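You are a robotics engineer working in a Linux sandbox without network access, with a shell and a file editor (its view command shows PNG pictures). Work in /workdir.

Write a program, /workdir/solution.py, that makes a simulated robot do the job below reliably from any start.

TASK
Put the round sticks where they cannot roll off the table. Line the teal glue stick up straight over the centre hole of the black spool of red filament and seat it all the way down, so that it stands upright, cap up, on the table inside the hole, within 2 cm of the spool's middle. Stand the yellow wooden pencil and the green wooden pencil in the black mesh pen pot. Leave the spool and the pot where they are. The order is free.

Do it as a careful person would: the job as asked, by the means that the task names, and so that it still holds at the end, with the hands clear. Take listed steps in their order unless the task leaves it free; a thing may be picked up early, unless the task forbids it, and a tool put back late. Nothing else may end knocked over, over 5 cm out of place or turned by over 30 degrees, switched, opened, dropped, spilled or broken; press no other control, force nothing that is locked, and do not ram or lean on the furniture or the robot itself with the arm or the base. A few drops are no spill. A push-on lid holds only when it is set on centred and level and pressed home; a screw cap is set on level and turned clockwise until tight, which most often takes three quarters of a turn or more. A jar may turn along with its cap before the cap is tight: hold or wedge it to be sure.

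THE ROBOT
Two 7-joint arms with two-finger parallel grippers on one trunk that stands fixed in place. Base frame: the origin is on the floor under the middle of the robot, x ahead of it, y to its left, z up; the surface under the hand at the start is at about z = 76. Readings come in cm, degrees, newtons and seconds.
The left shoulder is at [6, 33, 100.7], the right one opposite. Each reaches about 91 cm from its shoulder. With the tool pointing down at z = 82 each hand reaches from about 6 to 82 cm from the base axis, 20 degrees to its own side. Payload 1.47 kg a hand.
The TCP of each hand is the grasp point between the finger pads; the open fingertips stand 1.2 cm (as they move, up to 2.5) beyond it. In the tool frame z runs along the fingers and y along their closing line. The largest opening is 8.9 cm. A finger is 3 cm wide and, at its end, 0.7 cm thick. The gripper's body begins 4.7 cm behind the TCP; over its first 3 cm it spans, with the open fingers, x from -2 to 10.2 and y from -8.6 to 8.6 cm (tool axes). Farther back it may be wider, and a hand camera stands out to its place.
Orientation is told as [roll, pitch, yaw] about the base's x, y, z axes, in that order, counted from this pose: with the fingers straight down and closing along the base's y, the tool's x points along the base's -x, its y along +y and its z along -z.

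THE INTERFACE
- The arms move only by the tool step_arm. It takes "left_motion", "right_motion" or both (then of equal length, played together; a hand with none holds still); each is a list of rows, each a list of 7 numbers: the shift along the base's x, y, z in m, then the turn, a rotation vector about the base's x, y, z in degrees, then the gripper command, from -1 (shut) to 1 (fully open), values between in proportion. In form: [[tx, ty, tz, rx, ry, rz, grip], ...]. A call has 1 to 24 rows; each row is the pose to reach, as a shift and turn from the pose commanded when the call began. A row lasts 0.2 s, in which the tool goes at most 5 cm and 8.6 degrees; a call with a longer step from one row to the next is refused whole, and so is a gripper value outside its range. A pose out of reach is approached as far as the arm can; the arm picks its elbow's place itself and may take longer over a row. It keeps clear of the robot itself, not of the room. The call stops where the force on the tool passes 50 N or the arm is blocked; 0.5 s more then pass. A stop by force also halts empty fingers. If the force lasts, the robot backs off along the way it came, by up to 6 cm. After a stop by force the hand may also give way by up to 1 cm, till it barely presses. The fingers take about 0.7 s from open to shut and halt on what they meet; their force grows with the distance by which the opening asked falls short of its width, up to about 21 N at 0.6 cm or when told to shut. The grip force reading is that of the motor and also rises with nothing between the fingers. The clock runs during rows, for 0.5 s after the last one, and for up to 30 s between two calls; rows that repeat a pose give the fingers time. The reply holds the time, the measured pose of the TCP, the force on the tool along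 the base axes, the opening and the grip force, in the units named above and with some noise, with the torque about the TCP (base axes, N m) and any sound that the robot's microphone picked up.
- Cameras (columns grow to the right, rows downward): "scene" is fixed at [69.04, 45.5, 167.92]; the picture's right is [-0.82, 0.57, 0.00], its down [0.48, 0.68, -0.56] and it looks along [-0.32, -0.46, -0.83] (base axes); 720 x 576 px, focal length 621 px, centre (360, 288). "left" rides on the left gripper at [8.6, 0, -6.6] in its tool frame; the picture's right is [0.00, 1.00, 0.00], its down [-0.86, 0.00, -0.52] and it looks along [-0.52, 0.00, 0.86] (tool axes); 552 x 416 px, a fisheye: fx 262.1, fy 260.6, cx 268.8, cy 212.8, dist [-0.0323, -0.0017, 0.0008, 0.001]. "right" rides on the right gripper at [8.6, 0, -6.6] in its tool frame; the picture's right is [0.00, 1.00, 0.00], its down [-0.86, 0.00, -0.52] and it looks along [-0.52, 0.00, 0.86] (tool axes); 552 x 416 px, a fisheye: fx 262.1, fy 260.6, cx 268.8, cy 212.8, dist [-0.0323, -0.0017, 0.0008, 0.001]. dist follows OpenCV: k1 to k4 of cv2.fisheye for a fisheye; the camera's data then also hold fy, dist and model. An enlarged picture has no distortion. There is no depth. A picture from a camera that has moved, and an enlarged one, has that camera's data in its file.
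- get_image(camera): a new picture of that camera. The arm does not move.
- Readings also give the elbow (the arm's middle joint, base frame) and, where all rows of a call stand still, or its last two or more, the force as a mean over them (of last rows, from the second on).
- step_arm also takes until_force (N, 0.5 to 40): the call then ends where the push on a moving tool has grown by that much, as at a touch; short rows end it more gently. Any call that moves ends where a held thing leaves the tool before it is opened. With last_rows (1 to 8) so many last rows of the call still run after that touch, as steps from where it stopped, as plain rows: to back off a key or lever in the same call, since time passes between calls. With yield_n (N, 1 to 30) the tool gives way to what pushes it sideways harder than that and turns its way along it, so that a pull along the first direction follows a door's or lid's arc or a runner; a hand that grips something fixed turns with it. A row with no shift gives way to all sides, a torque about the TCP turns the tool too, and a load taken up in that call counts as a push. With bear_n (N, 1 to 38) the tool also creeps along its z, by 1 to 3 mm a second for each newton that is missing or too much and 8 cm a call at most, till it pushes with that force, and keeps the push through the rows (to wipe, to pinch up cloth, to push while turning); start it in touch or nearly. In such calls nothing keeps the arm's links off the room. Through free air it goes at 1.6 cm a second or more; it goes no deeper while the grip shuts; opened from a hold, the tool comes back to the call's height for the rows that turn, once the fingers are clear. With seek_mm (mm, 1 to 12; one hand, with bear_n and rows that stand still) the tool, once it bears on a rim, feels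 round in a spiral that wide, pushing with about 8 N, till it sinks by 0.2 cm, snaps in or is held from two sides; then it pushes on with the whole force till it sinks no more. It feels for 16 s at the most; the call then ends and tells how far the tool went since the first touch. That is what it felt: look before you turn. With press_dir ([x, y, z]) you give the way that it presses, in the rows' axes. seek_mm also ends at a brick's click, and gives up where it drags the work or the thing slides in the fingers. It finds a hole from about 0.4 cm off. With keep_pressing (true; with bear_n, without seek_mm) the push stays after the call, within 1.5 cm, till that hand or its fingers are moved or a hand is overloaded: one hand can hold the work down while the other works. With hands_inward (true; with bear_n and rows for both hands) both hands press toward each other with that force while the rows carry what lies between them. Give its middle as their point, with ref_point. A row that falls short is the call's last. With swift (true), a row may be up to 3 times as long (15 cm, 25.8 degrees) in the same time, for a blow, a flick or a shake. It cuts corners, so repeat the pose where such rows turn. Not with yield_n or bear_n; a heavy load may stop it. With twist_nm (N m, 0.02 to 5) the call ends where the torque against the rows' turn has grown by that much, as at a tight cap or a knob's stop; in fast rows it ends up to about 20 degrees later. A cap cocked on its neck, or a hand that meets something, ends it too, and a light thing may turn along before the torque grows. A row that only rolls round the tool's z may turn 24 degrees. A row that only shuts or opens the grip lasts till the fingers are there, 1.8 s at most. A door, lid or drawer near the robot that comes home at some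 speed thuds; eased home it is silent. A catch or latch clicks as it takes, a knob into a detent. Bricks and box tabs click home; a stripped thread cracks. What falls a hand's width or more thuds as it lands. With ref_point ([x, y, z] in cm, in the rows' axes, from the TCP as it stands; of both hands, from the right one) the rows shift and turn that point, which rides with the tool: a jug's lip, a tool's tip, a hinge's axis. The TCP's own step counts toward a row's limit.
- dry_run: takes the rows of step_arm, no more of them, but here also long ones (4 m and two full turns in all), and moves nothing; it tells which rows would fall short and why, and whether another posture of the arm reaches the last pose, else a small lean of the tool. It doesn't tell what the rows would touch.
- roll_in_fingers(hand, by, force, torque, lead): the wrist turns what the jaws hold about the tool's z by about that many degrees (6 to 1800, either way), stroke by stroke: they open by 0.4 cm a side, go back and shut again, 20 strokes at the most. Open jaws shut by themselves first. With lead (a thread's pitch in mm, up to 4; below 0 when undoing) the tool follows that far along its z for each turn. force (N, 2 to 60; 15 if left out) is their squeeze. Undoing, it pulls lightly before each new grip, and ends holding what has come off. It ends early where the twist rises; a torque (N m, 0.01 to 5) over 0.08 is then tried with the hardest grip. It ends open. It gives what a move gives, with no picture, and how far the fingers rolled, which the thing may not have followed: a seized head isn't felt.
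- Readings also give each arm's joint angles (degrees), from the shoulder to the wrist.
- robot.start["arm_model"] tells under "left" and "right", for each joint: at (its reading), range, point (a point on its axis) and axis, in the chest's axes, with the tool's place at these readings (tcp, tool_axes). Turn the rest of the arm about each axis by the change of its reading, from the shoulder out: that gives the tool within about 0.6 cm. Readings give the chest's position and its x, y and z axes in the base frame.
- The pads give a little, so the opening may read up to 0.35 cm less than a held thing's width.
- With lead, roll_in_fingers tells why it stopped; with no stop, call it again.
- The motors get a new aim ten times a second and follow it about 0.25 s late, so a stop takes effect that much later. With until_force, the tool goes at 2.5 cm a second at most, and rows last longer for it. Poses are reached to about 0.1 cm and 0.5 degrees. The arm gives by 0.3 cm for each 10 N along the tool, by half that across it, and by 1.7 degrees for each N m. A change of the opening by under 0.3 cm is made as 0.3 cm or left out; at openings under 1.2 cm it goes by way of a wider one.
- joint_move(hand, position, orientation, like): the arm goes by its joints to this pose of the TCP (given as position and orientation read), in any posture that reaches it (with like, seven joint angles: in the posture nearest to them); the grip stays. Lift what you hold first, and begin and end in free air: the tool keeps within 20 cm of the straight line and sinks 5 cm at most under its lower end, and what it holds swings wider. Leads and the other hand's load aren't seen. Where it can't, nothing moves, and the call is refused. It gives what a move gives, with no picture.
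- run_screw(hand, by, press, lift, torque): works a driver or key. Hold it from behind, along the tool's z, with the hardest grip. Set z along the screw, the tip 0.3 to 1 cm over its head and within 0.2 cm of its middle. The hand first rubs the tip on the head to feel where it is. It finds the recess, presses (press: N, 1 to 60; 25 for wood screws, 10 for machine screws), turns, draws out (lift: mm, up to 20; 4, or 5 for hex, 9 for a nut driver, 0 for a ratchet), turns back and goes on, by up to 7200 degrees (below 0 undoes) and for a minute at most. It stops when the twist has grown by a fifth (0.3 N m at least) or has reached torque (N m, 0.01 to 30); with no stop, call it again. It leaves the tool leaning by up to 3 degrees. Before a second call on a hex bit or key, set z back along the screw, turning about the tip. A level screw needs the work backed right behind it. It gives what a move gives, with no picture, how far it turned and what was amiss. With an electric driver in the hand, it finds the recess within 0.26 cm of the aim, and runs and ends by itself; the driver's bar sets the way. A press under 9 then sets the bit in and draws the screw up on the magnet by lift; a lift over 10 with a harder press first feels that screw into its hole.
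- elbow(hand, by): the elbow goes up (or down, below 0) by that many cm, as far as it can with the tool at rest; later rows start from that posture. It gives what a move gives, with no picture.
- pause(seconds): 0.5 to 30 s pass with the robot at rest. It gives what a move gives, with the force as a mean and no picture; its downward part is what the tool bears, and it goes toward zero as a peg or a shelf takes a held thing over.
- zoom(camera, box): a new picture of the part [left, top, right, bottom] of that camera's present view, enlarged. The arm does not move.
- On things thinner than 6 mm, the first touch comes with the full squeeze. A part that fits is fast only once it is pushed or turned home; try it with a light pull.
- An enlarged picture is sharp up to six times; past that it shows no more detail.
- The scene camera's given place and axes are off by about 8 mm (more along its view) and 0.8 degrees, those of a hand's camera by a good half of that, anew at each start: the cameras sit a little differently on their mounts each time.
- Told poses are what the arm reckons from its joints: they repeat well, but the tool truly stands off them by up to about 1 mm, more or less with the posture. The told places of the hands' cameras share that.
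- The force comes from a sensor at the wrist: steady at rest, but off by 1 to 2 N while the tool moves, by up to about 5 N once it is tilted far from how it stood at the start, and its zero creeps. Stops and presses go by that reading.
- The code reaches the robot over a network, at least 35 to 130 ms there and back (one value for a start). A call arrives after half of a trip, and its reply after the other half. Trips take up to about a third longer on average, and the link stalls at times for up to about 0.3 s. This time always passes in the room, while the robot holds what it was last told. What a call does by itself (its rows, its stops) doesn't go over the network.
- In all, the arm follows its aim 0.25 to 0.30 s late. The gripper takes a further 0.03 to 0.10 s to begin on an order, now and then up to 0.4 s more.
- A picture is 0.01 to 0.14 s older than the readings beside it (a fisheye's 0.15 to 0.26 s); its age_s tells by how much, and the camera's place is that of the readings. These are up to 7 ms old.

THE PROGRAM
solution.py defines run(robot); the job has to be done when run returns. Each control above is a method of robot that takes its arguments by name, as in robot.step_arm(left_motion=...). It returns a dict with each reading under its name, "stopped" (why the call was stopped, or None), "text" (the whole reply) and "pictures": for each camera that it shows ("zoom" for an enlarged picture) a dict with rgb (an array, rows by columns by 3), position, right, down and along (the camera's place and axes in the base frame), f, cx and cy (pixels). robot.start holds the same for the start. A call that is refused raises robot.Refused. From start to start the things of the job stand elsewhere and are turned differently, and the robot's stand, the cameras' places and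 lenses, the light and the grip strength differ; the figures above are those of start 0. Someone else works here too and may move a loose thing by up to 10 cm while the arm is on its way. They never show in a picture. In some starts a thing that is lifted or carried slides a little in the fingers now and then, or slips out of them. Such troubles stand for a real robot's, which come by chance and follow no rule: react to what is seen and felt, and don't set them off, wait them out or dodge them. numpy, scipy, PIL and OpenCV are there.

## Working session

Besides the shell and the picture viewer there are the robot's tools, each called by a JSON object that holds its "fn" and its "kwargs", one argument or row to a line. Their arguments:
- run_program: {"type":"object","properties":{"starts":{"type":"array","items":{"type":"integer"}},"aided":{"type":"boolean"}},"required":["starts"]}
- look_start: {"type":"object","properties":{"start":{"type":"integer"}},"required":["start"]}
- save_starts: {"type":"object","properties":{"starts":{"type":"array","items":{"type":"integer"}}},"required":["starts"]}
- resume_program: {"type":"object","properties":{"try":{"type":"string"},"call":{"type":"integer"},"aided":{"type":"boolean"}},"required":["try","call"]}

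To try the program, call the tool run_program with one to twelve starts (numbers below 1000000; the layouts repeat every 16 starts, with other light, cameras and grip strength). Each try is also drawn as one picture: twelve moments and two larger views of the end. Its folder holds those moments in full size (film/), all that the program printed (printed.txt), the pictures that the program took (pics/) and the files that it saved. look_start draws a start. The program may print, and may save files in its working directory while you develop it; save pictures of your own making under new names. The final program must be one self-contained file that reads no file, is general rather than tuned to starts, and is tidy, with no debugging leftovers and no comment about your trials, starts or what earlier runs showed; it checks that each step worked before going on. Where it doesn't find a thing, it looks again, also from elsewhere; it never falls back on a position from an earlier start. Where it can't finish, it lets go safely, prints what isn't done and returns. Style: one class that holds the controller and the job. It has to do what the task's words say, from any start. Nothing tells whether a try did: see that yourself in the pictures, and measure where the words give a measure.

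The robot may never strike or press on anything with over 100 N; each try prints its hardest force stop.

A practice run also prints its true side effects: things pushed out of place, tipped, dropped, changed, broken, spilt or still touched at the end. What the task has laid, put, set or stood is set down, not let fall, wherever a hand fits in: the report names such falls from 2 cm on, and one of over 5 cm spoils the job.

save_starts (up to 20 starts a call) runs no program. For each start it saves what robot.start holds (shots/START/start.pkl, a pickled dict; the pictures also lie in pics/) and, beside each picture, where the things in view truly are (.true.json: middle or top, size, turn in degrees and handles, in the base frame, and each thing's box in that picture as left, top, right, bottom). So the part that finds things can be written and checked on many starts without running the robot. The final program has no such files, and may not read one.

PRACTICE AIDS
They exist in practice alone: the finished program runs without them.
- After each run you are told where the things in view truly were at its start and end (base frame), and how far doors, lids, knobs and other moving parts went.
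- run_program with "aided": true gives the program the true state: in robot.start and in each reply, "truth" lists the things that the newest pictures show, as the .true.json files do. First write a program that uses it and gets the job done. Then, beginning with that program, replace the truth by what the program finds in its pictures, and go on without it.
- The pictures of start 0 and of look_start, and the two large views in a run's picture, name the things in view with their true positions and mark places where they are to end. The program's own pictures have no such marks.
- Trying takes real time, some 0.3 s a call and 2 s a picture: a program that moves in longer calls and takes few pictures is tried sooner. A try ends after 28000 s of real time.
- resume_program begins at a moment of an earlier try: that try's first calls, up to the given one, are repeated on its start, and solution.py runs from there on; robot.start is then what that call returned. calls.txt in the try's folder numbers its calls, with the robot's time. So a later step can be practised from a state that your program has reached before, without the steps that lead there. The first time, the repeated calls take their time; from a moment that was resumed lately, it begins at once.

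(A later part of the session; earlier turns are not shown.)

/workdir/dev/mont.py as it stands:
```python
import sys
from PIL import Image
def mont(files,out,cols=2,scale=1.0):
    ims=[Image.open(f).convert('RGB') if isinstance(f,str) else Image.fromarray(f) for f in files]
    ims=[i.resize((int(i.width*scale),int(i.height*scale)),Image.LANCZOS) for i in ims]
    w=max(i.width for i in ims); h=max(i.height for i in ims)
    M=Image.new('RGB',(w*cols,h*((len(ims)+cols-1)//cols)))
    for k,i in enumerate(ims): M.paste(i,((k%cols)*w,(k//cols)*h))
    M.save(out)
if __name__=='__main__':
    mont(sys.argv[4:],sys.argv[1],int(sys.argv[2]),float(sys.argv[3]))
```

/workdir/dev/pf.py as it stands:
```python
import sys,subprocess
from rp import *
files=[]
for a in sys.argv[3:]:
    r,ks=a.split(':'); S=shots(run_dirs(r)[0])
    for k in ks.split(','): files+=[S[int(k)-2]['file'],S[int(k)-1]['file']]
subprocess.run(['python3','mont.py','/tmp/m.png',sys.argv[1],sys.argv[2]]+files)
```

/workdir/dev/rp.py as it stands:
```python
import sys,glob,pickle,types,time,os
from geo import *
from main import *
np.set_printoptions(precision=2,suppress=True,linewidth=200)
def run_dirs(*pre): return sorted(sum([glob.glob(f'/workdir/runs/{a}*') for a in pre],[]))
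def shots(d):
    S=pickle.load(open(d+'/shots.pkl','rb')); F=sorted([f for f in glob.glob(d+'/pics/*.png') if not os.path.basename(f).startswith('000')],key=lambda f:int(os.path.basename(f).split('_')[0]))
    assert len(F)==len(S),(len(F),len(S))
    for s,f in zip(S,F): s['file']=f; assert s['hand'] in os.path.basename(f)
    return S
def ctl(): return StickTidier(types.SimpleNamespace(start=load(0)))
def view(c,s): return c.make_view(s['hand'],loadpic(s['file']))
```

{"fn": "run_program", "kwargs": {
  "starts": [27,28,29,30,31,32,33,34,35,36,37,38],
  "aided": true
}}

```text
start 27: the program ran to its end; ended at 389 s after 356 calls; force stops 0; side effects: none; picture: runs/021_start27/film.png
truly, at the start (base frame, cm): glue stick middle [58.1, 28.5, 80.8], turned 149.0 degrees; table near end top [55.0, 3.0, 76.0], turned -90.0 degrees; pencil middle [49.9, 4.2, 76.4], turned 163.0 degrees; pen pot middle [58.3, -20.5, 80.9], turned -157.0 degrees; pencil middle [41.8, -33.4, 76.4], turned 99.0 degrees; sanding block middle [69.0, -22.0, 77.5], turned -90.0 degrees; filament dryer switch middle [75.2, -33.0, 78.5], turned to -12.0 degrees (shut -12.0, open 12.0); printed bearing block middle [70.0, -6.0, 77.1], turned -90.0 degrees
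truly, at the end (base frame, cm): glue stick middle [58.1, 28.5, 80.8], turned 149.0 degrees; table near end top [55.0, 3.0, 76.0], turned -90.0 degrees; pencil middle [58.6, -18.7, 83.7], turned 49.0 degrees; pen pot middle [58.3, -20.5, 80.9], turned -157.0 degrees; pencil middle [59.4, -19.3, 83.6], turned 50.0 degrees; filament spool middle [60.3, 16.9, 78.2], turned -90.0 degrees
truly, parts that move: filament dryer switch turns from -12 (shut) to 12 (open) degrees: -12 at the start, -12 to -12 on the way, -12 at the end; parts scale tare button slides from 0 (shut) to 2 (open) mm: -0 at the start, -0 to -0 on the way, -0 at the end; printer switch turns from -12 (shut) to 12 (open) degrees: -12 at the start, -12 to -12 on the way, -12 at the end; print key slides from 0 (shut) to 2 (open) mm: -0 at the start, -0 to -0 on the way, -0 at the end; bed carriage slides from 0 (shut) to 130 (open) mm: 0 at the start, 0 to 0 on the way, 0 at the end; top drawer unit drawer slides from 0 (shut) to 455 (open) mm: 0 at the start, 0 to 0 on the way, 0 at the end; filament dryer lid turns from 0 (shut) to 105 (open) degrees: -0 at the start, -0 to -0 on the way, -0 at the end; printer gantry slides from 0 (shut) to 135 (open) mm: 0 at the start, 0 to 0 on the way, 0 at the end
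The glue stick: the right arm fell short of its aim
The glue stick: the right arm fell short of its aim
The glue stick: the right arm fell short of its aim
The glue stick: the right arm fell short of its aim
The glue stick: the right arm fell short of its aim
The glue stick: the right arm fell short of its aim
The glue stick: the right arm fell short of its aim
Not done: the glue stick does not stand in the spool.

start 28: the program ran to its end; ended at 257 s after 148 calls; force stops 0; side effects: none; picture: runs/021_start28/film.png
truly, at the start (base frame, cm): glue stick middle [48.5, 48.1, 80.8], turned -127.0 degrees; table near end top [50.0, 3.0, 76.0], turned -90.0 degrees; pencil middle [34.8, 11.8, 76.4], turned -79.0 degrees; pen pot middle [48.6, -29.0, 80.9], turned 94.0 degrees; pencil middle [48.1, -42.4, 76.4], turned -175.0 degrees; filament spool middle [46.2, 10.8, 78.2], turned -90.0 degrees; sanding block middle [64.0, -22.0, 77.5], turned -90.0 degrees; printed bearing block middle [65.0, -6.0, 77.1], turned -90.0 degrees
truly, at the end (base frame, cm): glue stick middle [46.3, 11.0, 80.8], turned -135.0 degrees; table near end top [50.0, 3.0, 76.0], turned -90.0 degrees; pencil middle [48.7, -30.8, 83.6], turned 127.0 degrees; pen pot middle [48.6, -29.0, 80.9], turned 94.0 degrees; pencil middle [49.4, -30.3, 83.5], turned 125.0 degrees; filament spool middle [46.2, 10.8, 78.2], turned -90.0 degrees; parts scale tare button middle [59.4, 33.5, 77.9], slid to -0.0 (shut 0.0, open 0.2)
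truly, parts that move: parts scale tare button slides from 0 (shut) to 2 (open) mm: -0 at the start, -0 to -0 on the way, -0 at the end; servo tester knob turns from -80 (shut) to 80 (open) degrees: -0 at the start, -0 to -0 on the way, -0 at the end; servo tester switch turns from -12 (shut) to 12 (open) degrees: -12 at the start, -12 to -12 on the way, -12 at the end; servo horn turns from -88 (shut) to 88 (open) degrees: -0 at the start, -0 to -0 on the way, -0 at the end; front left charger contact slides from 0 (shut) to 3 (open) mm: -0 at the start, -0 to -0 on the way, -0 at the end; front right charger contact slides from 0 (shut) to 3 (open) mm: -0 at the start, -0 to -0 on the way, -0 at the end; rear left charger contact slides from 0 (shut) to 3 (open) mm: -0 at the start, -0 to -0 on the way, -0 at the end; print key slides from 0 (shut) to 2 (open) mm: -0 at the start, -0 to -0 on the way, -0 at the end

start 29: the program ran to its end; ended at 198 s after 137 calls; force stops 0; side effects: none; picture: runs/021_start29/film.png
truly, at the start (base frame, cm): glue stick middle [44.7, 42.1, 80.8], turned -133.0 degrees; table near end top [50.0, 8.0, 76.0], turned -90.0 degrees; pencil middle [45.7, 12.7, 76.4], turned 110.0 degrees; pen pot middle [35.9, -1.8, 80.9], turned -99.0 degrees; pencil middle [50.5, -26.6, 76.4], turned -50.0 degrees; sanding block middle [64.0, -17.0, 77.5], turned -90.0 degrees
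truly, at the end (base frame, cm): glue stick middle [62.8, 17.3, 80.8], turned -141.0 degrees; table near end top [50.0, 8.0, 76.0], turned -90.0 degrees; pencil middle [35.1, -3.1, 83.5], turned 71.0 degrees; pen pot middle [35.9, -1.8, 80.9], turned -99.0 degrees; pencil middle [34.8, -0.6, 83.5], turned -22.0 degrees; parts scale tare button middle [59.4, 38.5, 77.9], slid to -0.0 (shut 0.0, open 0.2)
truly, parts that move: parts scale tare button slides from 0 (shut) to 2 (open) mm: -0 at the start, -0 to -0 on the way, -0 at the end; front left charger contact slides from 0 (shut) to 3 (open) mm: -0 at the start, -0 to -0 on the way, -0 at the end; front right charger contact slides from 0 (shut) to 3 (open) mm: -0 at the start, -0 to -0 on the way, -0 at the end; rear left charger contact slides from 0 (shut) to 3 (open) mm: -0 at the start, -0 to -0 on the way, -0 at the end; bed carriage slides from 0 (shut) to 130 (open) mm: 0 at the start, 0 to 0 on the way, 0 at the end; print key slides from 0 (shut) to 2 (open) mm: -0 at the start, -0 to -0 on the way, -0 at the end; printer stop key slides from 0 (shut) to 2 (open) mm: -0 at the start, -0 to -0 on the way, -0 at the end; rear right charger contact slides from 0 (shut) to 3 (open) mm: -0 at the start, -0 to -0 on the way, -0 at the end

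start 30: the program ran to its end; ended at 317 s after 196 calls; force stops 0; side effects: none; picture: runs/021_start30/film.png
truly, at the start (base frame, cm): glue stick middle [51.8, 26.3, 80.8], turned 94.0 degrees; table near end top [60.0, 3.0, 76.0], turned -90.0 degrees; pencil middle [52.2, 5.9, 76.4], turned -133.0 degrees; pen pot middle [55.4, -8.7, 80.9], turned 71.0 degrees; pencil middle [57.0, -34.5, 76.4], turned -114.0 degrees
truly, at the end (base frame, cm): glue stick middle [74.0, 12.8, 80.8], turned 145.0 degrees; table near end top [60.0, 3.0, 76.0], turned -90.0 degrees; pencil middle [56.9, -9.3, 83.6], turned -37.0 degrees; pen pot middle [55.4, -8.7, 80.9], turned 71.0 degrees; pencil middle [56.2, -10.7, 83.7], turned 155.0 degrees
truly, parts that move: printer switch turns from -12 (shut) to 12 (open) degrees: -12 at the start, -12 to -12 on the way, -12 at the end; parts scale tare button slides from 0 (shut) to 2 (open) mm: -0 at the start, -0 to -0 on the way, -0 at the end; front right charger contact slides from 0 (shut) to 3 (open) mm: -0 at the start, -0 to -0 on the way, -0 at the end; bed carriage slides from 0 (shut) to 130 (open) mm: 0 at the start, 0 to 0 on the way, 0 at the end; front left charger contact slides from 0 (shut) to 3 (open) mm: -0 at the start, -0 to -0 on the way, -0 at the end; print head slides from -60 (shut) to 60 (open) mm: 0 at the start, 0 to 0 on the way, 0 at the end; print key slides from 0 (shut) to 2 (open) mm: -0 at the start, -0 to -0 on the way, -0 at the end; rear right charger contact slides from 0 (shut) to 3 (open) mm: -0 at the start, -0 to -0 on the way, -0 at the end
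The green pencil: it has moved
The green pencil: stopped in row 16 (right hand): the held thing left the tool; the commanded pose is now the measured one

start 31: the program ran to its end; ended at 216 s after 135 calls; force stops 0; side effects: none; picture: runs/021_start31/film.png
truly, at the start (base frame, cm): glue stick middle [49.4, 26.1, 80.8], turned -31.0 degrees; table near end top [55.0, 3.0, 76.0], turned -90.0 degrees; pencil middle [43.3, 19.6, 76.4], turned 177.0 degrees; pen pot middle [42.4, -9.1, 80.9], turned -128.0 degrees; pencil middle [43.2, -31.4, 76.4], turned -56.0 degrees; filament spool middle [61.3, 8.8, 78.2], turned -90.0 degrees; parts scale tare button middle [64.4, 33.5, 77.9], slid to -0.0 (shut 0.0, open 0.2)
truly, at the end (base frame, cm): glue stick middle [61.4, 8.8, 80.8], turned -23.0 degrees; table near end top [55.0, 3.0, 76.0], turned -90.0 degrees; pencil middle [43.8, -10.4, 83.6], turned 176.0 degrees; pen pot middle [42.4, -9.1, 80.9], turned -128.0 degrees; pencil middle [42.4, -7.6, 83.5], turned -87.0 degrees
truly, parts that move: parts scale tare button slides from 0 (shut) to 2 (open) mm: -0 at the start, -0 to -0 on the way, -0 at the end; printer switch turns from -12 (shut) to 12 (open) degrees: -12 at the start, -12 to -12 on the way, -12 at the end; print key slides from 0 (shut) to 2 (open) mm: -0 at the start, -0 to -0 on the way, -0 at the end; bed carriage slides from 0 (shut) to 130 (open) mm: 0 at the start, 0 to 0 on the way, 0 at the end; printer stop key slides from 0 (shut) to 2 (open) mm: -0 at the start, -0 to -0 on the way, -0 at the end; print head slides from -60 (shut) to 60 (open) mm: 0 at the start, 0 to 0 on the way, 0 at the end; printer gantry slides from 0 (shut) to 135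 (open) mm: 0 at the start, 0 to 0 on the way, 0 at the end; filament dryer switch turns from -12 (shut) to 12 (open) degrees: -12 at the start, -12 to -12 on the way, -12 at the end
The green pencil: stopped in row 15 (right hand): the held thing left the tool; the commanded pose is now the measured one

start 32: the program ran to its end; ended at 270 s after 168 calls; force stops 0; side effects: none; picture: runs/021_start32/film.png
truly, at the start (base frame, cm): glue stick middle [39.6, 13.2, 80.8], turned 163.0 degrees; table near end top [55.0, -2.0, 76.0], turned -90.0 degrees; pencil middle [48.1, 29.0, 76.4], turned -6.0 degrees; pen pot middle [57.3, -23.2, 80.9], turned -143.0 degrees; pencil middle [54.5, -40.1, 76.4], turned -42.0 degrees; filament spool middle [56.5, 7.6, 78.2], turned -90.0 degrees
truly, at the end (base frame, cm): glue stick middle [56.4, 7.5, 80.8], turned 167.0 degrees; table near end top [55.0, -2.0, 76.0], turned -90.0 degrees; pencil middle [59.4, -23.1, 83.8], turned -39.0 degrees; pen pot middle [57.3, -23.2, 80.9], turned -143.0 degrees; pencil middle [58.6, -24.1, 83.6], turned -28.0 degrees
truly, parts that move: parts scale tare button slides from 0 (shut) to 2 (open) mm: -0 at the start, -0 to -0 on the way, -0 at the end; printer switch turns from -12 (shut) to 12 (open) degrees: -12 at the start, -12 to -12 on the way, -12 at the end; print key slides from 0 (shut) to 2 (open) mm: -0 at the start, -0 to -0 on the way, -0 at the end; bed carriage slides from 0 (shut) to 130 (open) mm: 0 at the start, 0 to 0 on the way, 0 at the end; printer stop key slides from 0 (shut) to 2 (open) mm: -0 at the start, -0 to -0 on the way, -0 at the end; print head slides from -60 (shut) to 60 (open) mm: 0 at the start, 0 to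 0 on the way, 0 at the end; filament dryer lid turns from 0 (shut) to 105 (open) degrees: -0 at the start, -0 to -0 on the way, -0 at the end; turntable switch turns from -12 (shut) to 12 (open) degrees: -12 at the start, -12 to -12 on the way, -12 at the end
The green pencil: it has moved

start 33: the program ran to its end; ended at 218 s after 149 calls; force stops 0; side effects: none; picture: runs/021_start33/film.png
truly, at the start (base frame, cm): glue stick middle [36.0, 42.4, 80.8], turned -55.0 degrees; table near end top [50.0, 3.0, 76.0], turned -90.0 degrees; pencil middle [38.6, 16.1, 76.4], turned 20.0 degrees; pen pot middle [36.7, -6.4, 80.9], turned 36.0 degrees; pencil middle [44.3, -46.4, 76.4], turned -18.0 degrees
truly, at the end (base frame, cm): glue stick middle [62.2, 15.2, 80.8], turned -46.0 degrees; table near end top [50.0, 3.0, 76.0], turned -90.0 degrees; pencil middle [37.1, -7.9, 83.5], turned 97.0 degrees; pen pot middle [36.7, -6.4, 80.9], turned 36.0 degrees; pencil middle [35.7, -8.5, 83.9], turned -68.0 degrees; parts scale tare button middle [59.4, 33.5, 77.9], slid to -0.0 (shut 0.0, open 0.2)
truly, parts that move: parts scale tare button slides from 0 (shut) to 2 (open) mm: -0 at the start, -0 to -0 on the way, -0 at the end; bed carriage slides from 0 (shut) to 130 (open) mm: 0 at the start, 0 to 0 on the way, 0 at the end; print key slides from 0 (shut) to 2 (open) mm: -0 at the start, -0 to -0 on the way, -0 at the end; printer stop key slides from 0 (shut) to 2 (open) mm: -0 at the start, -0 to -0 on the way, -0 at the end; print head slides from -60 (shut) to 60 (open) mm: 0 at the start, 0 to 0 on the way, 0 at the end; printer switch turns from -12 (shut) to 12 (open) degrees: -12 at the start, -12 to -12 on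 the way, -12 at the end; front left charger contact slides from 0 (shut) to 3 (open) mm: -0 at the start, -0 to -0 on the way, -0 at the end; rear left charger contact slides from 0 (shut) to 3 (open) mm: -0 at the start, -0 to -0 on the way, -0 at the end

start 34: the program ran to its end; ended at 289 s after 176 calls; force stops 0; side effects: none; picture: runs/021_start34/film.png
truly, at the start (base frame, cm): glue stick middle [57.5, 51.2, 80.8], turned -62.0 degrees; table near end top [55.0, 3.0, 76.0], turned -90.0 degrees; pencil middle [43.1, -0.6, 76.4], turned -173.0 degrees; pen pot middle [45.0, 15.0, 80.9], turned -45.0 degrees; pencil middle [54.2, -35.4, 76.4], turned -70.0 degrees; filament spool middle [53.3, 34.9, 78.2], turned -90.0 degrees; parts scale tare button middle [64.4, 33.5, 77.9], slid to -0.0 (shut 0.0, open 0.2)
truly, at the end (base frame, cm): glue stick middle [53.2, 35.2, 80.8], turned -59.0 degrees; table near end top [55.0, 3.0, 76.0], turned -90.0 degrees; pencil middle [46.3, 16.0, 83.5], turned -129.0 degrees; pen pot middle [45.0, 15.0, 80.9], turned -45.0 degrees; pencil middle [45.5, 16.5, 83.5], turned -130.0 degrees; filament spool middle [53.3, 34.9, 78.2], turned -90.0 degrees
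truly, parts that move: parts scale tare button slides from 0 (shut) to 2 (open) mm: -0 at the start, -0 to -0 on the way, -0 at the end; servo tester knob turns from -80 (shut) to 80 (open) degrees: -0 at the start, -0 to -0 on the way, -0 at the end; front left charger contact slides from 0 (shut) to 3 (open) mm: -0 at the start, -0 to -0 on the way, -0 at the end; rear left charger contact slides from 0 (shut) to 3 (open) mm: -0 at the start, -0 to -0 on the way, -0 at the end; servo tester switch turns from -12 (shut) to 12 (open) degrees: -12 at the start, -12 to -12 on the way, -12 at the end; servo horn turns from -88 (shut) to 88 (open) degrees: -0 at the start, -0 to -0 on the way, -0 at the end; front right charger contact slides from 0 (shut) to 3 (open) mm: -0 at the start, -0 to -0 on the way, -0 at the end; rear right charger contact slides from 0 (shut) to 3 (open) mm: -0 at the start, -0 to -0 on the way, -0 at the end
The yellow pencil: it has moved

start 35: the program ran to its end; ended at 297 s after 178 calls; force stops 0; side effects: none; picture: runs/021_start35/film.png
truly, at the start (base frame, cm): glue stick middle [47.7, 34.9, 80.8], turned -105.0 degrees; table near end top [50.0, 8.0, 76.0], turned -90.0 degrees; pencil middle [42.3, 17.4, 76.4], turned -164.0 degrees; pen pot middle [47.5, -21.0, 80.9], turned 6.0 degrees; pencil middle [37.2, -0.9, 76.4], turned 32.0 degrees; sanding block middle [64.0, -17.0, 77.5], turned -90.0 degrees; filament spool middle [58.9, 12.4, 78.2], turned -90.0 degrees; printed bearing block middle [65.0, -1.0, 77.1], turned -90.0 degrees
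truly, at the end (base frame, cm): glue stick middle [58.9, 12.3, 80.8], turned -115.0 degrees; table near end top [50.0, 8.0, 76.0], turned -90.0 degrees; pencil middle [49.2, -21.7, 83.7], turned -55.0 degrees; pen pot middle [47.5, -21.0, 80.9], turned 7.0 degrees; pencil middle [48.3, -22.4, 83.5], turned 131.0 degrees; parts scale tare button middle [59.4, 38.5, 77.9], slid to -0.0 (shut 0.0, open 0.2)
truly, parts that move: parts scale tare button slides from 0 (shut) to 2 (open) mm: -0 at the start, -0 to -0 on the way, -0 at the end; printer switch turns from -12 (shut) to 12 (open) degrees: -12 at the start, -12 to -12 on the way, -12 at the end; front left charger contact slides from 0 (shut) to 3 (open) mm: -0 at the start, -0 to -0 on the way, -0 at the end; rear left charger contact slides from 0 (shut) to 3 (open) mm: -0 at the start, -0 to -0 on the way, -0 at the end; bed carriage slides from 0 (shut) to 130 (open) mm: 0 at the start, 0 to 0 on the way, 0 at the end; printer stop key slides from 0 (shut) to 2 (open) mm: -0 at the start, -0 to -0 on the way, -0 at the end; printer gantry slides from 0 (shut) to 135 (open) mm: 0 at the start, 0 to 0 on the way, 0 at the end; print key slides from 0 (shut) to 2 (open) mm: -0 at the start, -0 to -0 on the way, -0 at the end
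The green pencil: stopped in row 10 (left hand): the held thing left the tool; the commanded pose is now the measured one

start 36: the program ran to its end; ended at 294 s after 188 calls; force stops 0; side effects: none; picture: runs/021_start36/film.png
truly, at the start (base frame, cm): glue stick middle [55.5, 36.6, 80.8], turned -62.0 degrees; table near end top [60.0, -2.0, 76.0], turned -90.0 degrees; pencil middle [49.8, -2.5, 76.4], turned 97.0 degrees; pen pot middle [61.3, 9.1, 80.9], turned -111.0 degrees; pencil middle [61.0, -47.4, 76.4], turned 28.0 degrees; filament spool middle [57.0, 25.4, 78.2], turned -90.0 degrees
truly, at the end (base frame, cm): glue stick middle [57.1, 25.3, 80.8], turned -64.0 degrees; table near end top [60.0, -2.0, 76.0], turned -90.0 degrees; pencil middle [62.9, 9.5, 83.6], turned 25.0 degrees; pen pot middle [61.3, 9.1, 80.9], turned -111.0 degrees; pencil middle [62.3, 10.3, 83.8], turned -166.0 degrees; filament spool middle [57.0, 25.4, 78.2], turned -90.0 degrees
truly, parts that move: parts scale tare button slides from 0 (shut) to 2 (open) mm: -0 at the start, -0 to -0 on the way, -0 at the end; front left charger contact slides from 0 (shut) to 3 (open) mm: -0 at the start, -0 to -0 on the way, -0 at the end; servo tester switch turns from -12 (shut) to 12 (open) degrees: -12 at the start, -12 to -12 on the way, -12 at the end; servo horn turns from -88 (shut) to 88 (open) degrees: -0 at the start, -0 to -0 on the way, -0 at the end; printer switch turns from -12 (shut) to 12 (open) degrees: -12 at the start, -12 to -12 on the way, -12 at the end; front right charger contact slides from 0 (shut) to 3 (open) mm: -0 at the start, -0 to -0 on the way, -0 at the end; rear left charger contact slides from 0 (shut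) to 3 (open) mm: -0 at the start, -0 to -0 on the way, -0 at the end; print key slides from 0 (shut) to 2 (open) mm: -0 at the start, -0 to -0 on the way, -0 at the end
The green pencil: stopped in row 10 (right hand): the held thing left the tool; the commanded pose is now the measured one

start 37: the program ran to its end; ended at 303 s after 184 calls; force stops 0; side effects: none; picture: runs/021_start37/film.png
truly, at the start (base frame, cm): glue stick middle [44.7, 2.2, 80.8], turned -171.0 degrees; table near end top [50.0, -2.0, 76.0], turned -90.0 degrees; pencil middle [36.8, 7.7, 76.4], turned -93.0 degrees; pen pot middle [52.0, -27.9, 80.9], turned 101.0 degrees; pencil middle [41.4, -35.3, 76.4], turned 60.0 degrees; filament spool middle [54.4, 5.3, 78.2], turned -90.0 degrees; sanding block middle [64.0, -27.0, 77.5], turned -90.0 degrees; parts scale tare button middle [59.4, 28.5, 77.9], slid to -0.0 (shut 0.0, open 0.2)
truly, at the end (base frame, cm): glue stick middle [54.5, 5.3, 80.8], turned -152.0 degrees; table near end top [50.0, -2.0, 76.0], turned -90.0 degrees; pencil middle [53.6, -28.7, 83.9], turned -60.0 degrees; pen pot middle [52.0, -27.9, 80.9], turned 101.0 degrees; pencil middle [52.9, -29.1, 83.4], turned 130.0 degrees; parts scale tare button middle [59.4, 28.5, 77.9], slid to -0.0 (shut 0.0, open 0.2)
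truly, parts that move: parts scale tare button slides from 0 (shut) to 2 (open) mm: -0 at the start, -0 to -0 on the way, -0 at the end; printer switch turns from -12 (shut) to 12 (open) degrees: -12 at the start, -12 to -12 on the way, -12 at the end; print key slides from 0 (shut) to 2 (open) mm: -0 at the start, -0 to -0 on the way, -0 at the end; printer stop key slides from 0 (shut) to 2 (open) mm: -0 at the start, -0 to -0 on the way, -0 at the end; bed carriage slides from 0 (shut) to 130 (open) mm: 0 at the start, 0 to 0 on the way, 0 at the end; print head slides from -60 (shut) to 60 (open) mm: 0 at the start, 0 to 0 on the way, 0 at the end; printer gantry slides from 0 (shut) to 135 (open) mm: 0 at the start, 0 to 0 on the way, 0 at the end; filament dryer switch turns from -12 (shut) to 12 (open) degrees: -12 at the start, -12 to -12 on the way, -12 at the end
The green pencil: it has moved

start 38: the program ran to its end; ended at 576 s after 452 calls; force stops 0; side effects: glue stick tipped; glue stick is still touched; picture: runs/021_start38/film.png
truly, at the start (base frame, cm): glue stick middle [46.4, 20.3, 80.8], turned -149.0 degrees; table near end top [60.0, -2.0, 76.0], turned -90.0 degrees; pencil middle [46.7, -7.4, 76.4], turned -76.0 degrees; pen pot middle [60.9, -20.4, 80.9], turned -46.0 degrees; pencil middle [70.1, -39.9, 76.4], turned 143.0 degrees
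truly, at the end (base frame, cm): glue stick middle [8.5, -7.9, 15.2], turned 169.0 degrees; table near end top [60.0, -2.0, 76.0], turned -90.0 degrees; pencil middle [68.7, -10.8, 77.9], turned -163.0 degrees; pen pot middle [60.9, -20.4, 80.9], turned -46.0 degrees; pencil middle [62.1, -19.2, 83.6], turned 36.0 degrees
truly, parts that move: parts scale tare button slides from 0 (shut) to 2 (open) mm: -0 at the start, -0 to -0 on the way, -0 at the end; printer switch turns from -12 (shut) to 12 (open) degrees: -12 at the start, -12 to -12 on the way, -12 at the end; print key slides from 0 (shut) to 2 (open) mm: -0 at the start, -0 to -0 on the way, -0 at the end; bed carriage slides from 0 (shut) to 130 (open) mm: 0 at the start, 0 to 0 on the way, 0 at the end; filament dryer switch turns from -12 (shut) to 12 (open) degrees: -12 at the start, -12 to -12 on the way, -12 at the end; print head slides from -60 (shut) to 60 (open) mm: 0 at the start, 0 to 0 on the way, 0 at the end; printer stop key slides from 0 (shut) to 2 (open) mm: -0 at the start, -0 to -0 on the way, -0 at the end; filament dryer lid turns from 0 (shut) to 105 (open) degrees: -0 at the start, -0 to -0 on the way, -0 at the end
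The glue stick: stopped in row 4 (left hand): the held thing left the tool; the commanded pose is now the measured one
The yellow pencil: stopped in row 4 (right hand): the held thing left the tool; the commanded pose is now the measured one
The yellow pencil: the hand has no room or reach at the pot
The yellow pencil: the hand has no room or reach at the pot
The green pencil: stopped in row 3 (right hand): the held thing left the tool; the commanded pose is now the measured one
The yellow pencil: stopped in row 3 (right hand): the held thing left the tool; the commanded pose is now the measured one
The yellow pencil: the hand has no room or reach at the pot
The yellow pencil: the hand has no room or reach at the pot
The yellow pencil: the hand has no room or reach at the pot
Not done: the glue stick does not stand in the spool.
Not done: the yellow pencil does not stand in the pot.
```

```bash
cd /workdir/runs; head -40 021_start27/log.txt | cut -c1-330
```

```text
[3 20] cal left [ 0.45  0.05 -0.43 -0.11 -0.5  -0.19]
[6 35] cal right [ 0.01 -0.18 -0.17  0.5   0.17  0.14]
[8 35]   obs spo[60. 17.1] r56 .50/.46 e[-0.31 0.24] | pot[57.9 -20.3] r54 .11/.67 e[-0.4 0.16] | glu[57.7 28.7 80.9 -1. ] r49 .79/.90 e[-0.36 0.22 0.05] dz9.7/9.7 | yel[49.1 4.6 76.4 0. ] r55 .82/.87 e[a-0.91 l0.14 z-0.02 y0.8] | gre[41.6 -32.9 76.4 0. ] r45 .20/.89 e[a0.50 l0.15 z-0.02 y0.6]
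[8 35]   dry left hand would fall short: row 2, 3, 4 (row 2: joint 7 at its end (1 is at the shoulder); short by 6.6 cm and 12.0 degrees; another posture of the arm reaches the last p
[8 35]   dry left hand would fall short: row 3, 4, 5 (row 3: joint 7 at its end (1 is at the shoulder); short by 12.7 cm and 36.0 degrees; another posture of the arm reaches the last 
[8 35]   dry left hand would fall short: row 2, 3, 4, 5 (row 2: joint 7 at its end (1 is at the shoulder); short by 1.9 cm and 7.0 degrees; another posture of the arm reaches the last
[8 35]   dry left hand would fall short: row 2, 3, 4 (row 2: joint 7 at its end (1 is at the shoulder); short by 7.3 cm and 15.0 degrees; another posture of the arm reaches the last p
[8 35]   dry left hand would fall short: row 3, 4, 5, 6 (row 3: joint 7 at its end (1 is at the shoulder); short by 8.4 cm and 41.0 degrees; another posture of the arm reaches the las
[8 35]   dry left hand would fall short: row 2, 3, 4, 5 (row 2: joint 7 at its end (1 is at the shoulder); short by 1.7 cm and 7.0 degrees; another posture of the arm reaches the last
[8 35]   dry left hand would fall short: row 3, 4, 5 (row 3: joint 7 at its end (1 is at the shoulder); short by 12.5 cm and 35.0 degrees; another posture of the arm reaches the last 
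[8 35]   dry left hand would fall short: row 3, 4, 5 (row 3: joint 7 at its end (1 is at the shoulder); short by 13.0 cm and 41.0 degrees; another posture of the arm reaches the last 
[8 35]   dry left hand would fall short: row 3, 4, 5, 6 (row 3: the arm would meet the robot's body; short by 4.2 cm and 49.0 degrees; another posture of the arm reaches the last pose
[8 35]   dry left hand would fall short: row 3, 4, 5, 6 (row 3: joint 7 at its end (1 is at the shoulder); short by 8.4 cm and 42.0 degrees; another posture of the arm reaches the las
[8 35]   dry left hand would fall short: row 2, 3, 4, 5 (row 2: the arm would meet the robot's body; short by 1.7 cm and 7.0 degrees; another posture of the arm reaches the last pose)
[8 35]   dry left hand would fall short: row 2, 3, 4, 5, 6, 7 (row 2: the arm would meet the robot's body; short by 0.4 cm and 3.0 degrees; another posture of the arm reaches the last
[8 46] GRIP glue stick right [  57.2   28.1   83.6    0.    45.  -130. ] hold 2.9 gap 6.0 cost 11.8
[8 52] SHORT right hand out of reach, approached as far as the arm can: row 5 (row 5: joint 1 at its end (1 is at the shoulder); short by 1.1 cm and 2.0 degrees)
[8 53] SHORT right hand out of reach, approached as far as the arm can: row 1 (row 1: joint 1 at its end (1 is at the shoulder); short by 0.5 cm and 0.0 degrees)
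[8 61] TROUBLE glue stick the right arm fell short of its aim
[8 68] joint_move [-25.4, -37.3, 8.1, 126.1, 26.5, 94.9, 170.3]
[10 68]   obs spo[60. 17.1] r56 .50/.45 e[-0.31 0.16] | pot[57.9 -20.3] r54 .10/.65 e[-0.42 0.15] | glu[57.8 28.7 80.9 -1. ] r49 .82/.86 e[-0.31 0.17 0.05] dz9.7/9.7 | yel[49. 4.5 76.4 0. ] r55 .83/.88 e[a-0.94 l0.09 z-0.02 y0.7] | gre[41.6 -33. 76.4 0. ] r45 .17/.88 e[a0.46 l0.11 z-0.02 y0.6]
[10 68]   dry left hand would fall short: row 2, 3, 4 (row 2: joint 7 at its end (1 is at the shoulder); short by 6.6 cm and 12.0 degrees; another posture of the arm reaches the last p
[10 68]   dry left hand would fall short: row 6, 7, 8, 9 (row 6: joint 7 at its end (1 is at the shoulder); short by 3.6 cm and 0.0 degrees; another posture of the arm reaches the last
[10 68]   dry left hand would fall short: row 6, 7, 8, 9 (row 6: joint 7 at its end (1 is at the shoulder); short by 8.5 cm and 12.0 degrees; another posture of the arm reaches the las
[10 68]   dry left hand would fall short: row 6, 7, 8, 9 (row 6: joint 7 at its end (1 is at the shoulder); short by 9.9 cm and 30.0 degrees; another posture of the arm reaches the las
[10 68]   dry left hand would fall short: row 6, 7, 8, 9 (row 6: joint 7 at its end (1 is at the shoulder); short by 10.6 cm and 50.0 degrees; another posture of the arm reaches the la
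[10 68]   dry left hand would fall short: row 6, 7, 8, 9, 10 (row 6: joint 7 at its end (1 is at the shoulder); short by 4.8 cm and 30.0 degrees; another posture of the arm reaches the
[10 68]   dry left hand would fall short: row 6, 7, 8, 9, 10 (row 6: joint 7 at its end (1 is at the shoulder); short by 5.0 cm and 40.0 degrees; another posture of the arm reaches the
[10 68]   dry left hand would fall short: row 6, 7, 8, 9, 10 (row 6: joint 7 at its end (1 is at the shoulder); short by 5.2 cm and 50.0 degrees; another posture of the arm reaches the
[10 68]   dry left hand would fall short: row 6, 7, 8, 9, 10, 11 (row 6: joint 7 at its end (1 is at the shoulder); short by 3.3 cm and 36.0 degrees; another posture of the arm reaches
[10 68]   dry left hand would fall short: row 3, 4, 5 (row 3: joint 7 at its end (1 is at the shoulder); short by 12.6 cm and 36.0 degrees; another posture of the arm reaches the last 
[10 68]   dry left hand would fall short: row 2, 3, 4 (row 2: joint 7 at its end (1 is at the shoulder); short by 7.2 cm and 15.0 degrees; another posture of the arm reaches the last p
[10 68]   dry left hand would fall short: row 3, 4, 5, 6 (row 3: joint 7 at its end (1 is at the shoulder); short by 8.4 cm and 41.0 degrees; another posture of the arm reaches the las
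[10 68]   dry left hand would fall short: row 2, 3, 4, 5, 6 (row 2: joint 7 at its end (1 is at the shoulder); short by 0.6 cm and 4.0 degrees; another posture of the arm reaches the l
[10 68]   dry left hand would fall short: row 2, 3, 4 (row 2: joint 7 at its end (1 is at the shoulder); short by 6.7 cm and 12.0 degrees; another posture of the arm reaches the last p
[10 68]   dry left hand would fall short: row 3, 4, 5 (row 3: joint 7 at its end (1 is at the shoulder); short by 13.1 cm and 42.0 degrees; another posture of the arm reaches the last 
[10 68]   dry left hand would fall short: row 3, 4, 5, 6, 7 (row 3: the arm would meet the robot's body; short by 7.2 cm and 60.0 degrees; another posture of the arm reaches the last p
[10 68]   dry left hand would fall short: row 3, 4, 5, 6 (row 3: joint 7 at its end (1 is at the shoulder); short by 8.4 cm and 42.0 degrees; another posture of the arm reaches the las
[10 68]   dry left hand would fall short: row 2, 3, 4, 5, 6, 7 (row 2: the arm would meet the robot's body; short by 0.4 cm and 3.0 degrees; another posture of the arm reaches the last
[10 68]   dry left hand would fall short: row 2, 3, 4, 5 (row 2: the arm would meet the robot's body; short by 1.7 cm and 7.0 degrees; another posture of the arm reaches the last pose)
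```

```bash
cd /workdir/runs; grep -v " dry " 021_start38/log.txt | cut -c1-300 | head -90
```

```text
[3 18] cal left [ 0.02  0.1   0.66 -0.26  0.09 -0.11]
[6 33] cal right [-0.02 -0.1   0.12  0.28  0.25  0.32]
[8 33]   obs spo[64.6 8.5] r61 .70/.34 | pot[60.6 -20.5] r55 .45/.49 e[-0.29 -0.08] | glu[46.3 20.1 80.9 -1. ] r43 .92/.81 e[-0.11 -0.2 0.05] dz9.7/9.7 | yel[46.8 -8.2 76.4 0. ] r52 .91/.67 e[a-0.78 l0.13 z-0.02 y0.0] | gre[70.1 -40. 76.4 0. ] r61 .22/.45 e[a0.03 l-0.06 z-0.02 y0.1]
[8 33] GRIP glue stick left [46.3 20.1 83.9  0.   0.  42.2] hold 2.9 gap 6.0 cost 5.0
[10 49]   obs spo[64.5 8.4] r36 .85/.33 e[-0.06 -0.16] | pot[60.6 -20.5] r55 .00/.49 e[-0.34 -0.09] | glu[46.5 20.3 80.9 -1. ] r23 .97/.80 e[0.06 -0.04 0.05] dz9.7/9.7 | yel[46.8 -8. 76.4 0. ] r35 .68/.67 e[a-0.63 l0.09 z-0.02 y-0.1] | gre[70.2 -39.9 76.4 0. ] r61 .00/.49 e[a0.07 l0.00 z-0.02 y0.4]
[12 54]   obs glu[46.3 20.2 80.9 -1. ] r17 .00/.83 e[-0.12 -0.14 0.05] dz9.7/9.7
[14 57]   obs glu[46.2 20.1 80.9 -1. ] r14 .00/.73 e[-0.16 -0.19 0.05] dz9.7/9.7
[14 61]  shut 2.48
[16 62]   obs spo[64.5 8.5] r33 .82/.33 e[-0.1 -0.15] | pot[60.6 -20.5] r55 .00/.49 e[-0.33 -0.1 ] | yel[46.8 -8.1 76.4 0. ] r31 .36/.69 e[a-0.74 l0.11 z-0.02 y-0.1] | gre[70.2 -39.9 76.4 0. ] r61 .00/.50 e[a0.06 l0.00 z-0.02 y0.5]
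[16 62]  held [0.03 3.12] slant 0.1 was [0.03 3.12] 0.1 z91 e[-0.16 -0.2   0.01] dz9.7/9.7 
[16 62]  seat (array([64.5,  8.5, 84. ,  0. ,  0.1, 37.2]), 5.3)
[16 65] STOP stopped in row 4 (left hand): the held thing left the tool; the commanded pose is now the measured one
[16 65] SOUND ['heard: thud']
[16 66] SOUND ['heard: thud, thud']
[16 71] TROUBLE glue stick stopped in row 4 (left hand): the held thing left the tool; the commanded pose is now the measured one
[18 71]   obs spo= .68/.34 | pot[60.6 -20.5] r55 .46/.48 e[-0.3 -0.06] | glu UNSEEN | yel= .93/.67 | gre[70.1 -40. 76.4 0. ] r61 .23/.49 e[a0.05 l-0.04 z-0.02 y0.1]
[18 71] LOOK [49.93 17.68 89.82]
[20 76]   obs spo= .65/.34 | pot[60.6 -20.5] r52 .58/.49 e[-0.26 -0.06] | glu UNSEEN | yel= .94/.70 | gre[70.2 -40. 76.4 0. ] r61 .56/.47 e[a0.15 l-0.07 z-0.02 y0.6]
[20 76] LOOK [64.5   8.45 76.  ]
[22 83]   obs spo[64.6 8.5] r36 .81/.34 e[-0.04 -0.1 ] | pot[60.7 -20.5] r42 .66/.46 e[-0.2 -0.07] | glu UNSEEN | yel[46.8 -8. 76.4 0. ] r33 .95/.71 e[a-0.59 l0.08 z-0.02 y-0.1] | gre[69.9 -39.9 76.4 0. ] r58 .70/.46 e[a-0.11 l-0.11 z-0.02 y0.1]
[22 83] LOOK [48.  5. 76.]
[24 92]   obs spo= .76/.34 | pot[60.6 -20.4] r49 .49/.48 e[-0.25 -0.03] | glu UNSEEN | yel[46.8 -8.1 76.4 0. ] r36 .92/.69 e[a-0.66 l0.07 z-0.02 y-0.0] | gre[70.2 -40.1 76.4 0. ] r61 .69/.45 e[a0.16 l-0.09 z-0.02 y0.2]
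[24 92] LOOK [45. 35. 76.]
[26 99]   obs spo= .79/.34 | pot[60.6 -20.5] r55 .00/.49 e[-0.33 -0.09] | glu UNSEEN | yel= .55/.68 | gre[70.2 -40. 76.4 0. ] r61 .00/.48 e[a0.12 l-0.00 z-0.02 y0.5]
[26 99] LOOK [ 45. -30.  76.]
[28 106]   obs spo= .70/.43 | pot[60.6 -20.3] r43 .46/.44 e[-0.28 0.06] | glu UNSEEN | yel[46.7 -8. 76.4 0. ] r37 .91/.86 e[a-0.61 l0.11 z-0.02 y-0.1] | gre[70.3 -40.1 76.4 0. ] r54 .16/.62 e[a0.26 l-0.00 z-0.02 y0.6]
[28 106] LOOK [ 66. -15.  76.]
[30 113]   obs spo[64.6 8.5] r38 .71/.31 e[-0.05 -0.15] | pot[60.7 -20.5] r36 .45/.66 e[-0.16 -0.08] | glu UNSEEN | yel[46.8 -8.1 76.4 0. ] r31 .88/.92 e[a-0.69 l0.04 z-0.02 y-0.1] | gre[70. -40. 76.4 0. ] r49 .22/.31 e[a0.02 l-0.18 z-0.02 y-0.4]
[30 113] LOOK [66. 20. 76.]
[32 121]   obs spo[64.5 8.5] r34 .82/.34 e[-0.08 -0.07] | pot= .00/.45 | glu UNSEEN | yel= .04/.83 | gre= .00/.41
[32 121] LOOK [ 50. -55.  76.]
[34 130]   obs spo= .69/.00 | pot[60.7 -20.6] r41 .44/.39 e[-0.17 -0.16] | glu UNSEEN | yel= .91/.00 | gre[69.8 -39.7 76.4 0. ] r41 .17/.86 e[a-0.39 l0.02 z-0.02 y0.7]
[34 130] LOOK [50. 58. 76.]
[36 139]   obs spo= 0.00/.34 | pot= .00/.47 | glu UNSEEN | yel= .00/.71 | gre= .00/.47
[36 145] GRIP yellow pencil right [ 45.7  -3.4  78.5   0.    0.  -76.1] hold 3.8 gap 3.0 cost 1.2
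[38 150]   obs spo[64.6 8.7] r30 .62/.50 e[-0.02 0.1 ] | pot UNSEEN | glu UNSEEN | yel[46.8 -8. 76.4 -0. ] r25 .87/.94 e[a-0.66 l0.02 z-0.02 y0.1] | gre UNSEEN
[40 155]   obs yel[46.9 -8.1 76.4 -0. ] r20 .48/.95 e[a-0.75 l0.03 z-0.02 y0.3]
[42 158]   obs yel[46.9 -8.2 76.4 -0. ] r17 .41/.95 e[a-0.79 l-0.01 z-0.02 y0.2]
[42 161]  touch z78.49 goal 77.87 F [-0.4, -0.2, 0.4] J [65, 24, -29, 122, 19, 38, -81]
[42 163]  shut 0.76
[44 164]   obs spo= .61/.19 | pot UNSEEN | glu UNSEEN | gre UNSEEN
[44 164]  held [-4.85  2.11] slant 90.2 was [-4.85  2.11] 90.2 z86 e[a0.79 l-0.04 z-0.02 y-0.5] 
[44 164]  seat (array([  60.9,  -20.5,   89.9,    0. ,   75.2, -147.2]), 1.2)
[44 171] STOP stopped in row 4 (right hand): the held thing left the tool; the commanded pose is now the measured one
[44 171] SOUND ['heard: thud']
[44 182] TROUBLE yellow pencil stopped in row 4 (right hand): the held thing left the tool; the commanded pose is now the measured one
[46 182]   obs spo= .62/.34 | pot= .46/.45 | glu UNSEEN | yel[68.3 -11.4 78. -0.2] r61 .86/.77 e[a0.65 l0.13 z-0.00 y0.1] MOVED27.8 | gre= .17/.46
[46 190] GRIP yellow pencil right [  72.8  -10.1   80.1    0.     0.  -163.9] hold 3.8 gap 3.0 cost 7.0
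[48 201]   obs spo[64.7 8.5] r32 .68/.55 e[0.14 -0.15] | pot[61. -20.5] r33 .26/.37 e[0.06 -0.06] | glu UNSEEN | yel[68.3 -11.3 78. -0.2] r25 .83/.99 e[a0.61 l0.07 z-0.00 y0.1] | gre[69.9 -39.9 76.4 0. ] r41 .18/.77 e[a-0.18 l-0.14 z-0.02 y0.1]
[50 206]   obs yel[68.4 -11.3 78. -0.2] r20 .83/.97 e[a0.56 l0.09 z-0.00 y0.0]
[52 209]   obs yel[68.3 -11.4 78. -0.2] r17 .62/.82 e[a0.63 l0.10 z-0.00 y-0.6]
[52 212]  touch z80.67 goal 80.14 F [0.6, 0.5, 0.7] J [31, 65, -29, 48, 28, 72, -6]
[52 213]  shut 0.76
[54 214]   obs spo[64.7 8.5] r29 .68/.53 e[0.13 -0.1 ] | pot= .27/.27 | glu UNSEEN | gre[69.8 -39.8 76.4 0. ] r38 .18/.77 e[a-0.25 l-0.12 z-0.02 y-0.2]
[54 214]  held [-4.7   2.78] slant 76.5 was [-4.72  2.69] 77.5 z88 e[a0.56 l-0.03 z-0.03 y-0.4] 
[54 214]  seat None
[54 214] PUTBACK
[54 220]  touch z80.67 goal 76.00 F [0.0, 0.2, -0.5] J [31, 64, -28, 48, 26, 72, -6]
[54 224] SHORT right hand out of reach, approached as far as the arm can: row 3 (row 3: the arm is stretched; short by 3.6 cm and 0.0 degrees)
[54 234] TROUBLE yellow pencil the hand has no room or reach at the pot
[56 234]   obs spo= .67/.34 | pot= .31/.30 | glu UNSEEN | yel[68.1 -11.6 77.9 -0.2] r61 .89/.79 e[a0.78 l0.10 z0.05 y0.3] | gre= .22/.41
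[56 242] GRIP yellow pencil right [  72.6  -10.4   80.     0.     0.  -164.7] hold 3.8 gap 3.0 cost 7.5
[58 252]   obs spo[64.7 8.4] r32 .68/.54 e[0.15 -0.16] | pot[61.1 -20.4] r32 .17/.43 e[0.15 -0.01] | glu UNSEEN | yel[68.2 -11.5 77.9 -0.2] r24 .85/.99 e[a0.65 l0.08 z0.05 y0.3] | gre[69.9 -39.8 76.4 0. ] r40 .15/.77 e[a-0.24 l-0.09 z-0.02 y0.1]
[60 257]   obs yel[68.2 -11.5 77.9 -0.2] r20 .82/.97 e[a0.66 l0.03 z0.05 y0.5]
[62 260]   obs yel[68.2 -11.6 77.9 -0.2] r17 .64/.81 e[a0.62 l0.13 z0.05 y-0.3]
[62 262]  touch z80.66 goal 80.04 F [-0.3, 0.3, 0.6] J [32, 64, -31, 49, 29, 72, -7]
[62 264]  shut 0.64
[64 265]   obs spo[64.7 8.5] r30 .68/.53 e[0.11 -0.1 ] | pot= .20/.18 | glu UNSEEN | gre[70. -39.9 76.4 0. ] r38 .15/.79 e[a-0.11 l-0.09 z-0.02 y0.0]
[64 265]  held [-4.69  2.63] slant 79.1 was [-4.68  2.71] 78.1 z88 e[a0.46 l-0.04 z0.01 y-0.2] 
[64 265]  seat None
[64 265] PUTBACK
[64 271]  touch z80.65 goal 76.00 F [0.2, -0.3, 0.5] J [32, 64, -29, 49, 27, 72, -6]
[64 275] SHORT right hand out of reach, approached as far as the arm can: row 3 (row 3: the arm is stretched; short by 3.0 cm and 0.0 degrees)
[64 284] TROUBLE yellow pencil the hand has no room or reach at the pot
[66 284]   obs spo= .68/.34 | pot= .23/.16 | glu UNSEEN | yel[67.9 -11.7 77.9 -0.2] r61 .88/.79 e[a0.79 l0.09 z0.05 y-0.4] | gre= .23/.48
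[66 284] GRIP green pencil right [ 66.1 -37.   78.5   0.    0.  -37. ] hold 3.8 gap 3.0 cost 2.2
[68 295]   obs spo= .68/.00 | pot= .20/.04 | glu UNSEEN | yel[67.9 -11.7 77.9 -0.2] r29 .88/.81 e[a0.73 l0.14 z0.05 y-0.2] | gre[69.9 -39.7 76.4 0. ] r25 .20/.96 e[a-0.29 l-0.01 z-0.02 y0.6]
[70 300]   obs gre[69.8 -39.7 76.4 0. ] r20 .17/.96 e[a-0.40 l-0.03 z-0.02 y0.8]
[72 303]   obs gre[69.8 -39.8 76.4 0. ] r17 .09/.81 e[a-0.31 l-0.09 z-0.02 y0.7]
[72 306]  touch z78.47 goal 77.87 F [0.2, 0.3, -0.4] J [140, -49, -134, 93, -41, 57, -124]
[72 307]  shut 0.72
[72 309] STOP stopped in row 3 (right hand): the held thing left the tool; the commanded pose is now the measured one
[72 317] TROUBLE green pencil stopped in row 3 (right hand): the held thing left the tool; the commanded pose is now the measured one
[74 317]   obs spo= .69/.34 | pot= .25/.12 | glu UNSEEN | yel= .88/.76 | gre UNSEEN
[74 317] LOOK [ 69.8  -39.77  83.38]
[76 322]   obs spo= .67/.00 | pot[60.8 -20.5] r33 .46/.59 e[-0.12 -0.05] | glu UNSEEN | yel= .87/.74 | gre[69.5 -39.6 76.4 0. ] r36 .21/.89 e[a-0.27 l-0.06 z-0.02 y0.2] MOVED7.0
[76 331] GRIP green pencil right [ 65.6 -36.8  78.5   0.    0.  -35.8] hold 3.8 gap 3.0 cost 1.9
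[78 336]   obs spo= .68/0.00 | pot= .43/.15 | glu UNSEEN | yel[67.9 -11.7 77.9 -0.2] r29 .88/.81 e[a0.74 l0.14 z0.05 y-0.4] | gre[69.5 -39.6 76.4 0. ] r25 .19/.97 e[a-0.30 l-0.05 z-0.02 y0.4]
[80 341]   obs gre[69.5 -39.5 76.4 0. ] r20 .19/.96 e[a-0.32 l-0.03 z-0.02 y0.3]
[82 344]   obs gre[69.6 -39.6 76.4 0. ] r17 .14/.82 e[a-0.24 l-0.03 z-0.02 y0.4]
```

```bash
cd /workdir/dev; cat t_plan.py; grep "GRIP\|joint_move" ../runs/021_start27/log.txt; ls -d ../runs/*start11*; grep -h "GRIP\|seat" ../runs/*start11/log.txt; python3 pf.py 2 1 021_start27:8
```

```text
from rp import *
for d in run_dirs(*sys.argv[1:]):
    S=[s for s in shots(d) if s['mount'].any()]; c=ctl(); a,b=S[:2]
    for s in (a,b): c.mount_error[s['hand']]=s['mount']
    c.places=dict(S[4]['places']); c.clutter=c.find_clutter([view(c,s) for s in (a,b)])
    out=[]
    for n in STICKS:
        if n not in c.places: continue
        t=time.process_time(); G={h:c.shortlist(h,n) for h in SIDE}; t=time.process_time()-t
        h=min((h for h in SIDE if G[h]),key=lambda h:G[h][0]['cost']); g=G[h][0]
        out.append(f"{n[:3]} {h[0]} p{g['pose'][4]:.0f} y{g['pose'][5]:.0f} h{g['hold']} g{g['gap']} c{g['cost']:.1f} {t:.1f}s")
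        if 'glue' in n: c.places[n]=np.r_[c.places['spool'][:2],80.85,0,0,-1]
    print(d[-7:],c.places['spool'][:2].round(),c.places['pot'][:2].round(),' | '.join(out))
[8 46] GRIP glue stick right [  57.2   28.1   83.6    0.    45.  -130. ] hold 2.9 gap 6.0 cost 11.8
[8 68] joint_move [-25.4, -37.3, 8.1, 126.1, 26.5, 94.9, 170.3]
[10 76] GRIP glue stick right [  57.3   28.1   83.6    0.    45.  -130. ] hold 2.9 gap 6.0 cost 11.8
[12 103] GRIP glue stick right [  57.2   28.    83.6    0.    45.  -130. ] hold 2.9 gap 6.0 cost 11.8
[14 123] GRIP green pencil right [ 40.8 -28.1  78.5   0.    0.  -80.3] hold 3.8 gap 3.0 cost 0.7
[30 188] joint_move [-25.5, -37.5, 8.2, 126.3, 26.5, 94.9, 170.3]
[32 205] GRIP yellow pencil right [ 44.6   5.7  78.5   0.    0.  -16.3] hold 3.8 gap 3.0 cost 3.1
[50 279] GRIP glue stick right [  57.3   28.    83.6    0.    45.  -130.1] hold 2.9 gap 6.0 cost 11.8
[52 307] GRIP glue stick right [  57.3   28.    83.6    0.    45.  -130.1] hold 2.9 gap 6.0 cost 11.8
[54 337] GRIP glue stick right [  57.3   28.    83.6    0.    45.  -130.1] hold 2.9 gap 6.0 cost 11.8
[56 364] GRIP glue stick right [  57.3   28.    83.6    0.    45.  -130.1] hold 2.9 gap 6.0 cost 11.8
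../runs/009_start11
[8 32] GRIP glue stick left [57.8 28.4 84.8  0.   0.  54.9] hold 2.0 gap 6.0 cost 0.9
[16 52]  seat (array([60.2, 16.8, 84.8,  0. , -0. , 63.4]), 1.6)
[36 133] GRIP green pencil right [ 40.8 -28.4  78.5   0.    0.  -80.4] hold 3.8 gap 3.0 cost 0.1
[44 150]  seat (array([  58. ,  -20.3,   90. ,    0. ,   74. , -126.4]), 1.2)
[46 171] GRIP yellow pencil right [ 44.7   5.7  78.5   0.    0.  -16.7] hold 3.8 gap 3.0 cost 0.0
[54 189]  seat (array([ 56.2, -20.3,  89.9,   0. ,  75. , -86.4]), 3.5)
[56 208] GRIP yellow pencil right [ 53.8   1.   78.5   0.    0.  -84.7] hold 3.8 gap 3.0 cost 0.6
[64 228]  seat (array([ 56.2, -20.3,  89.9,   0. ,  75. , -86.4]), 3.3)
```

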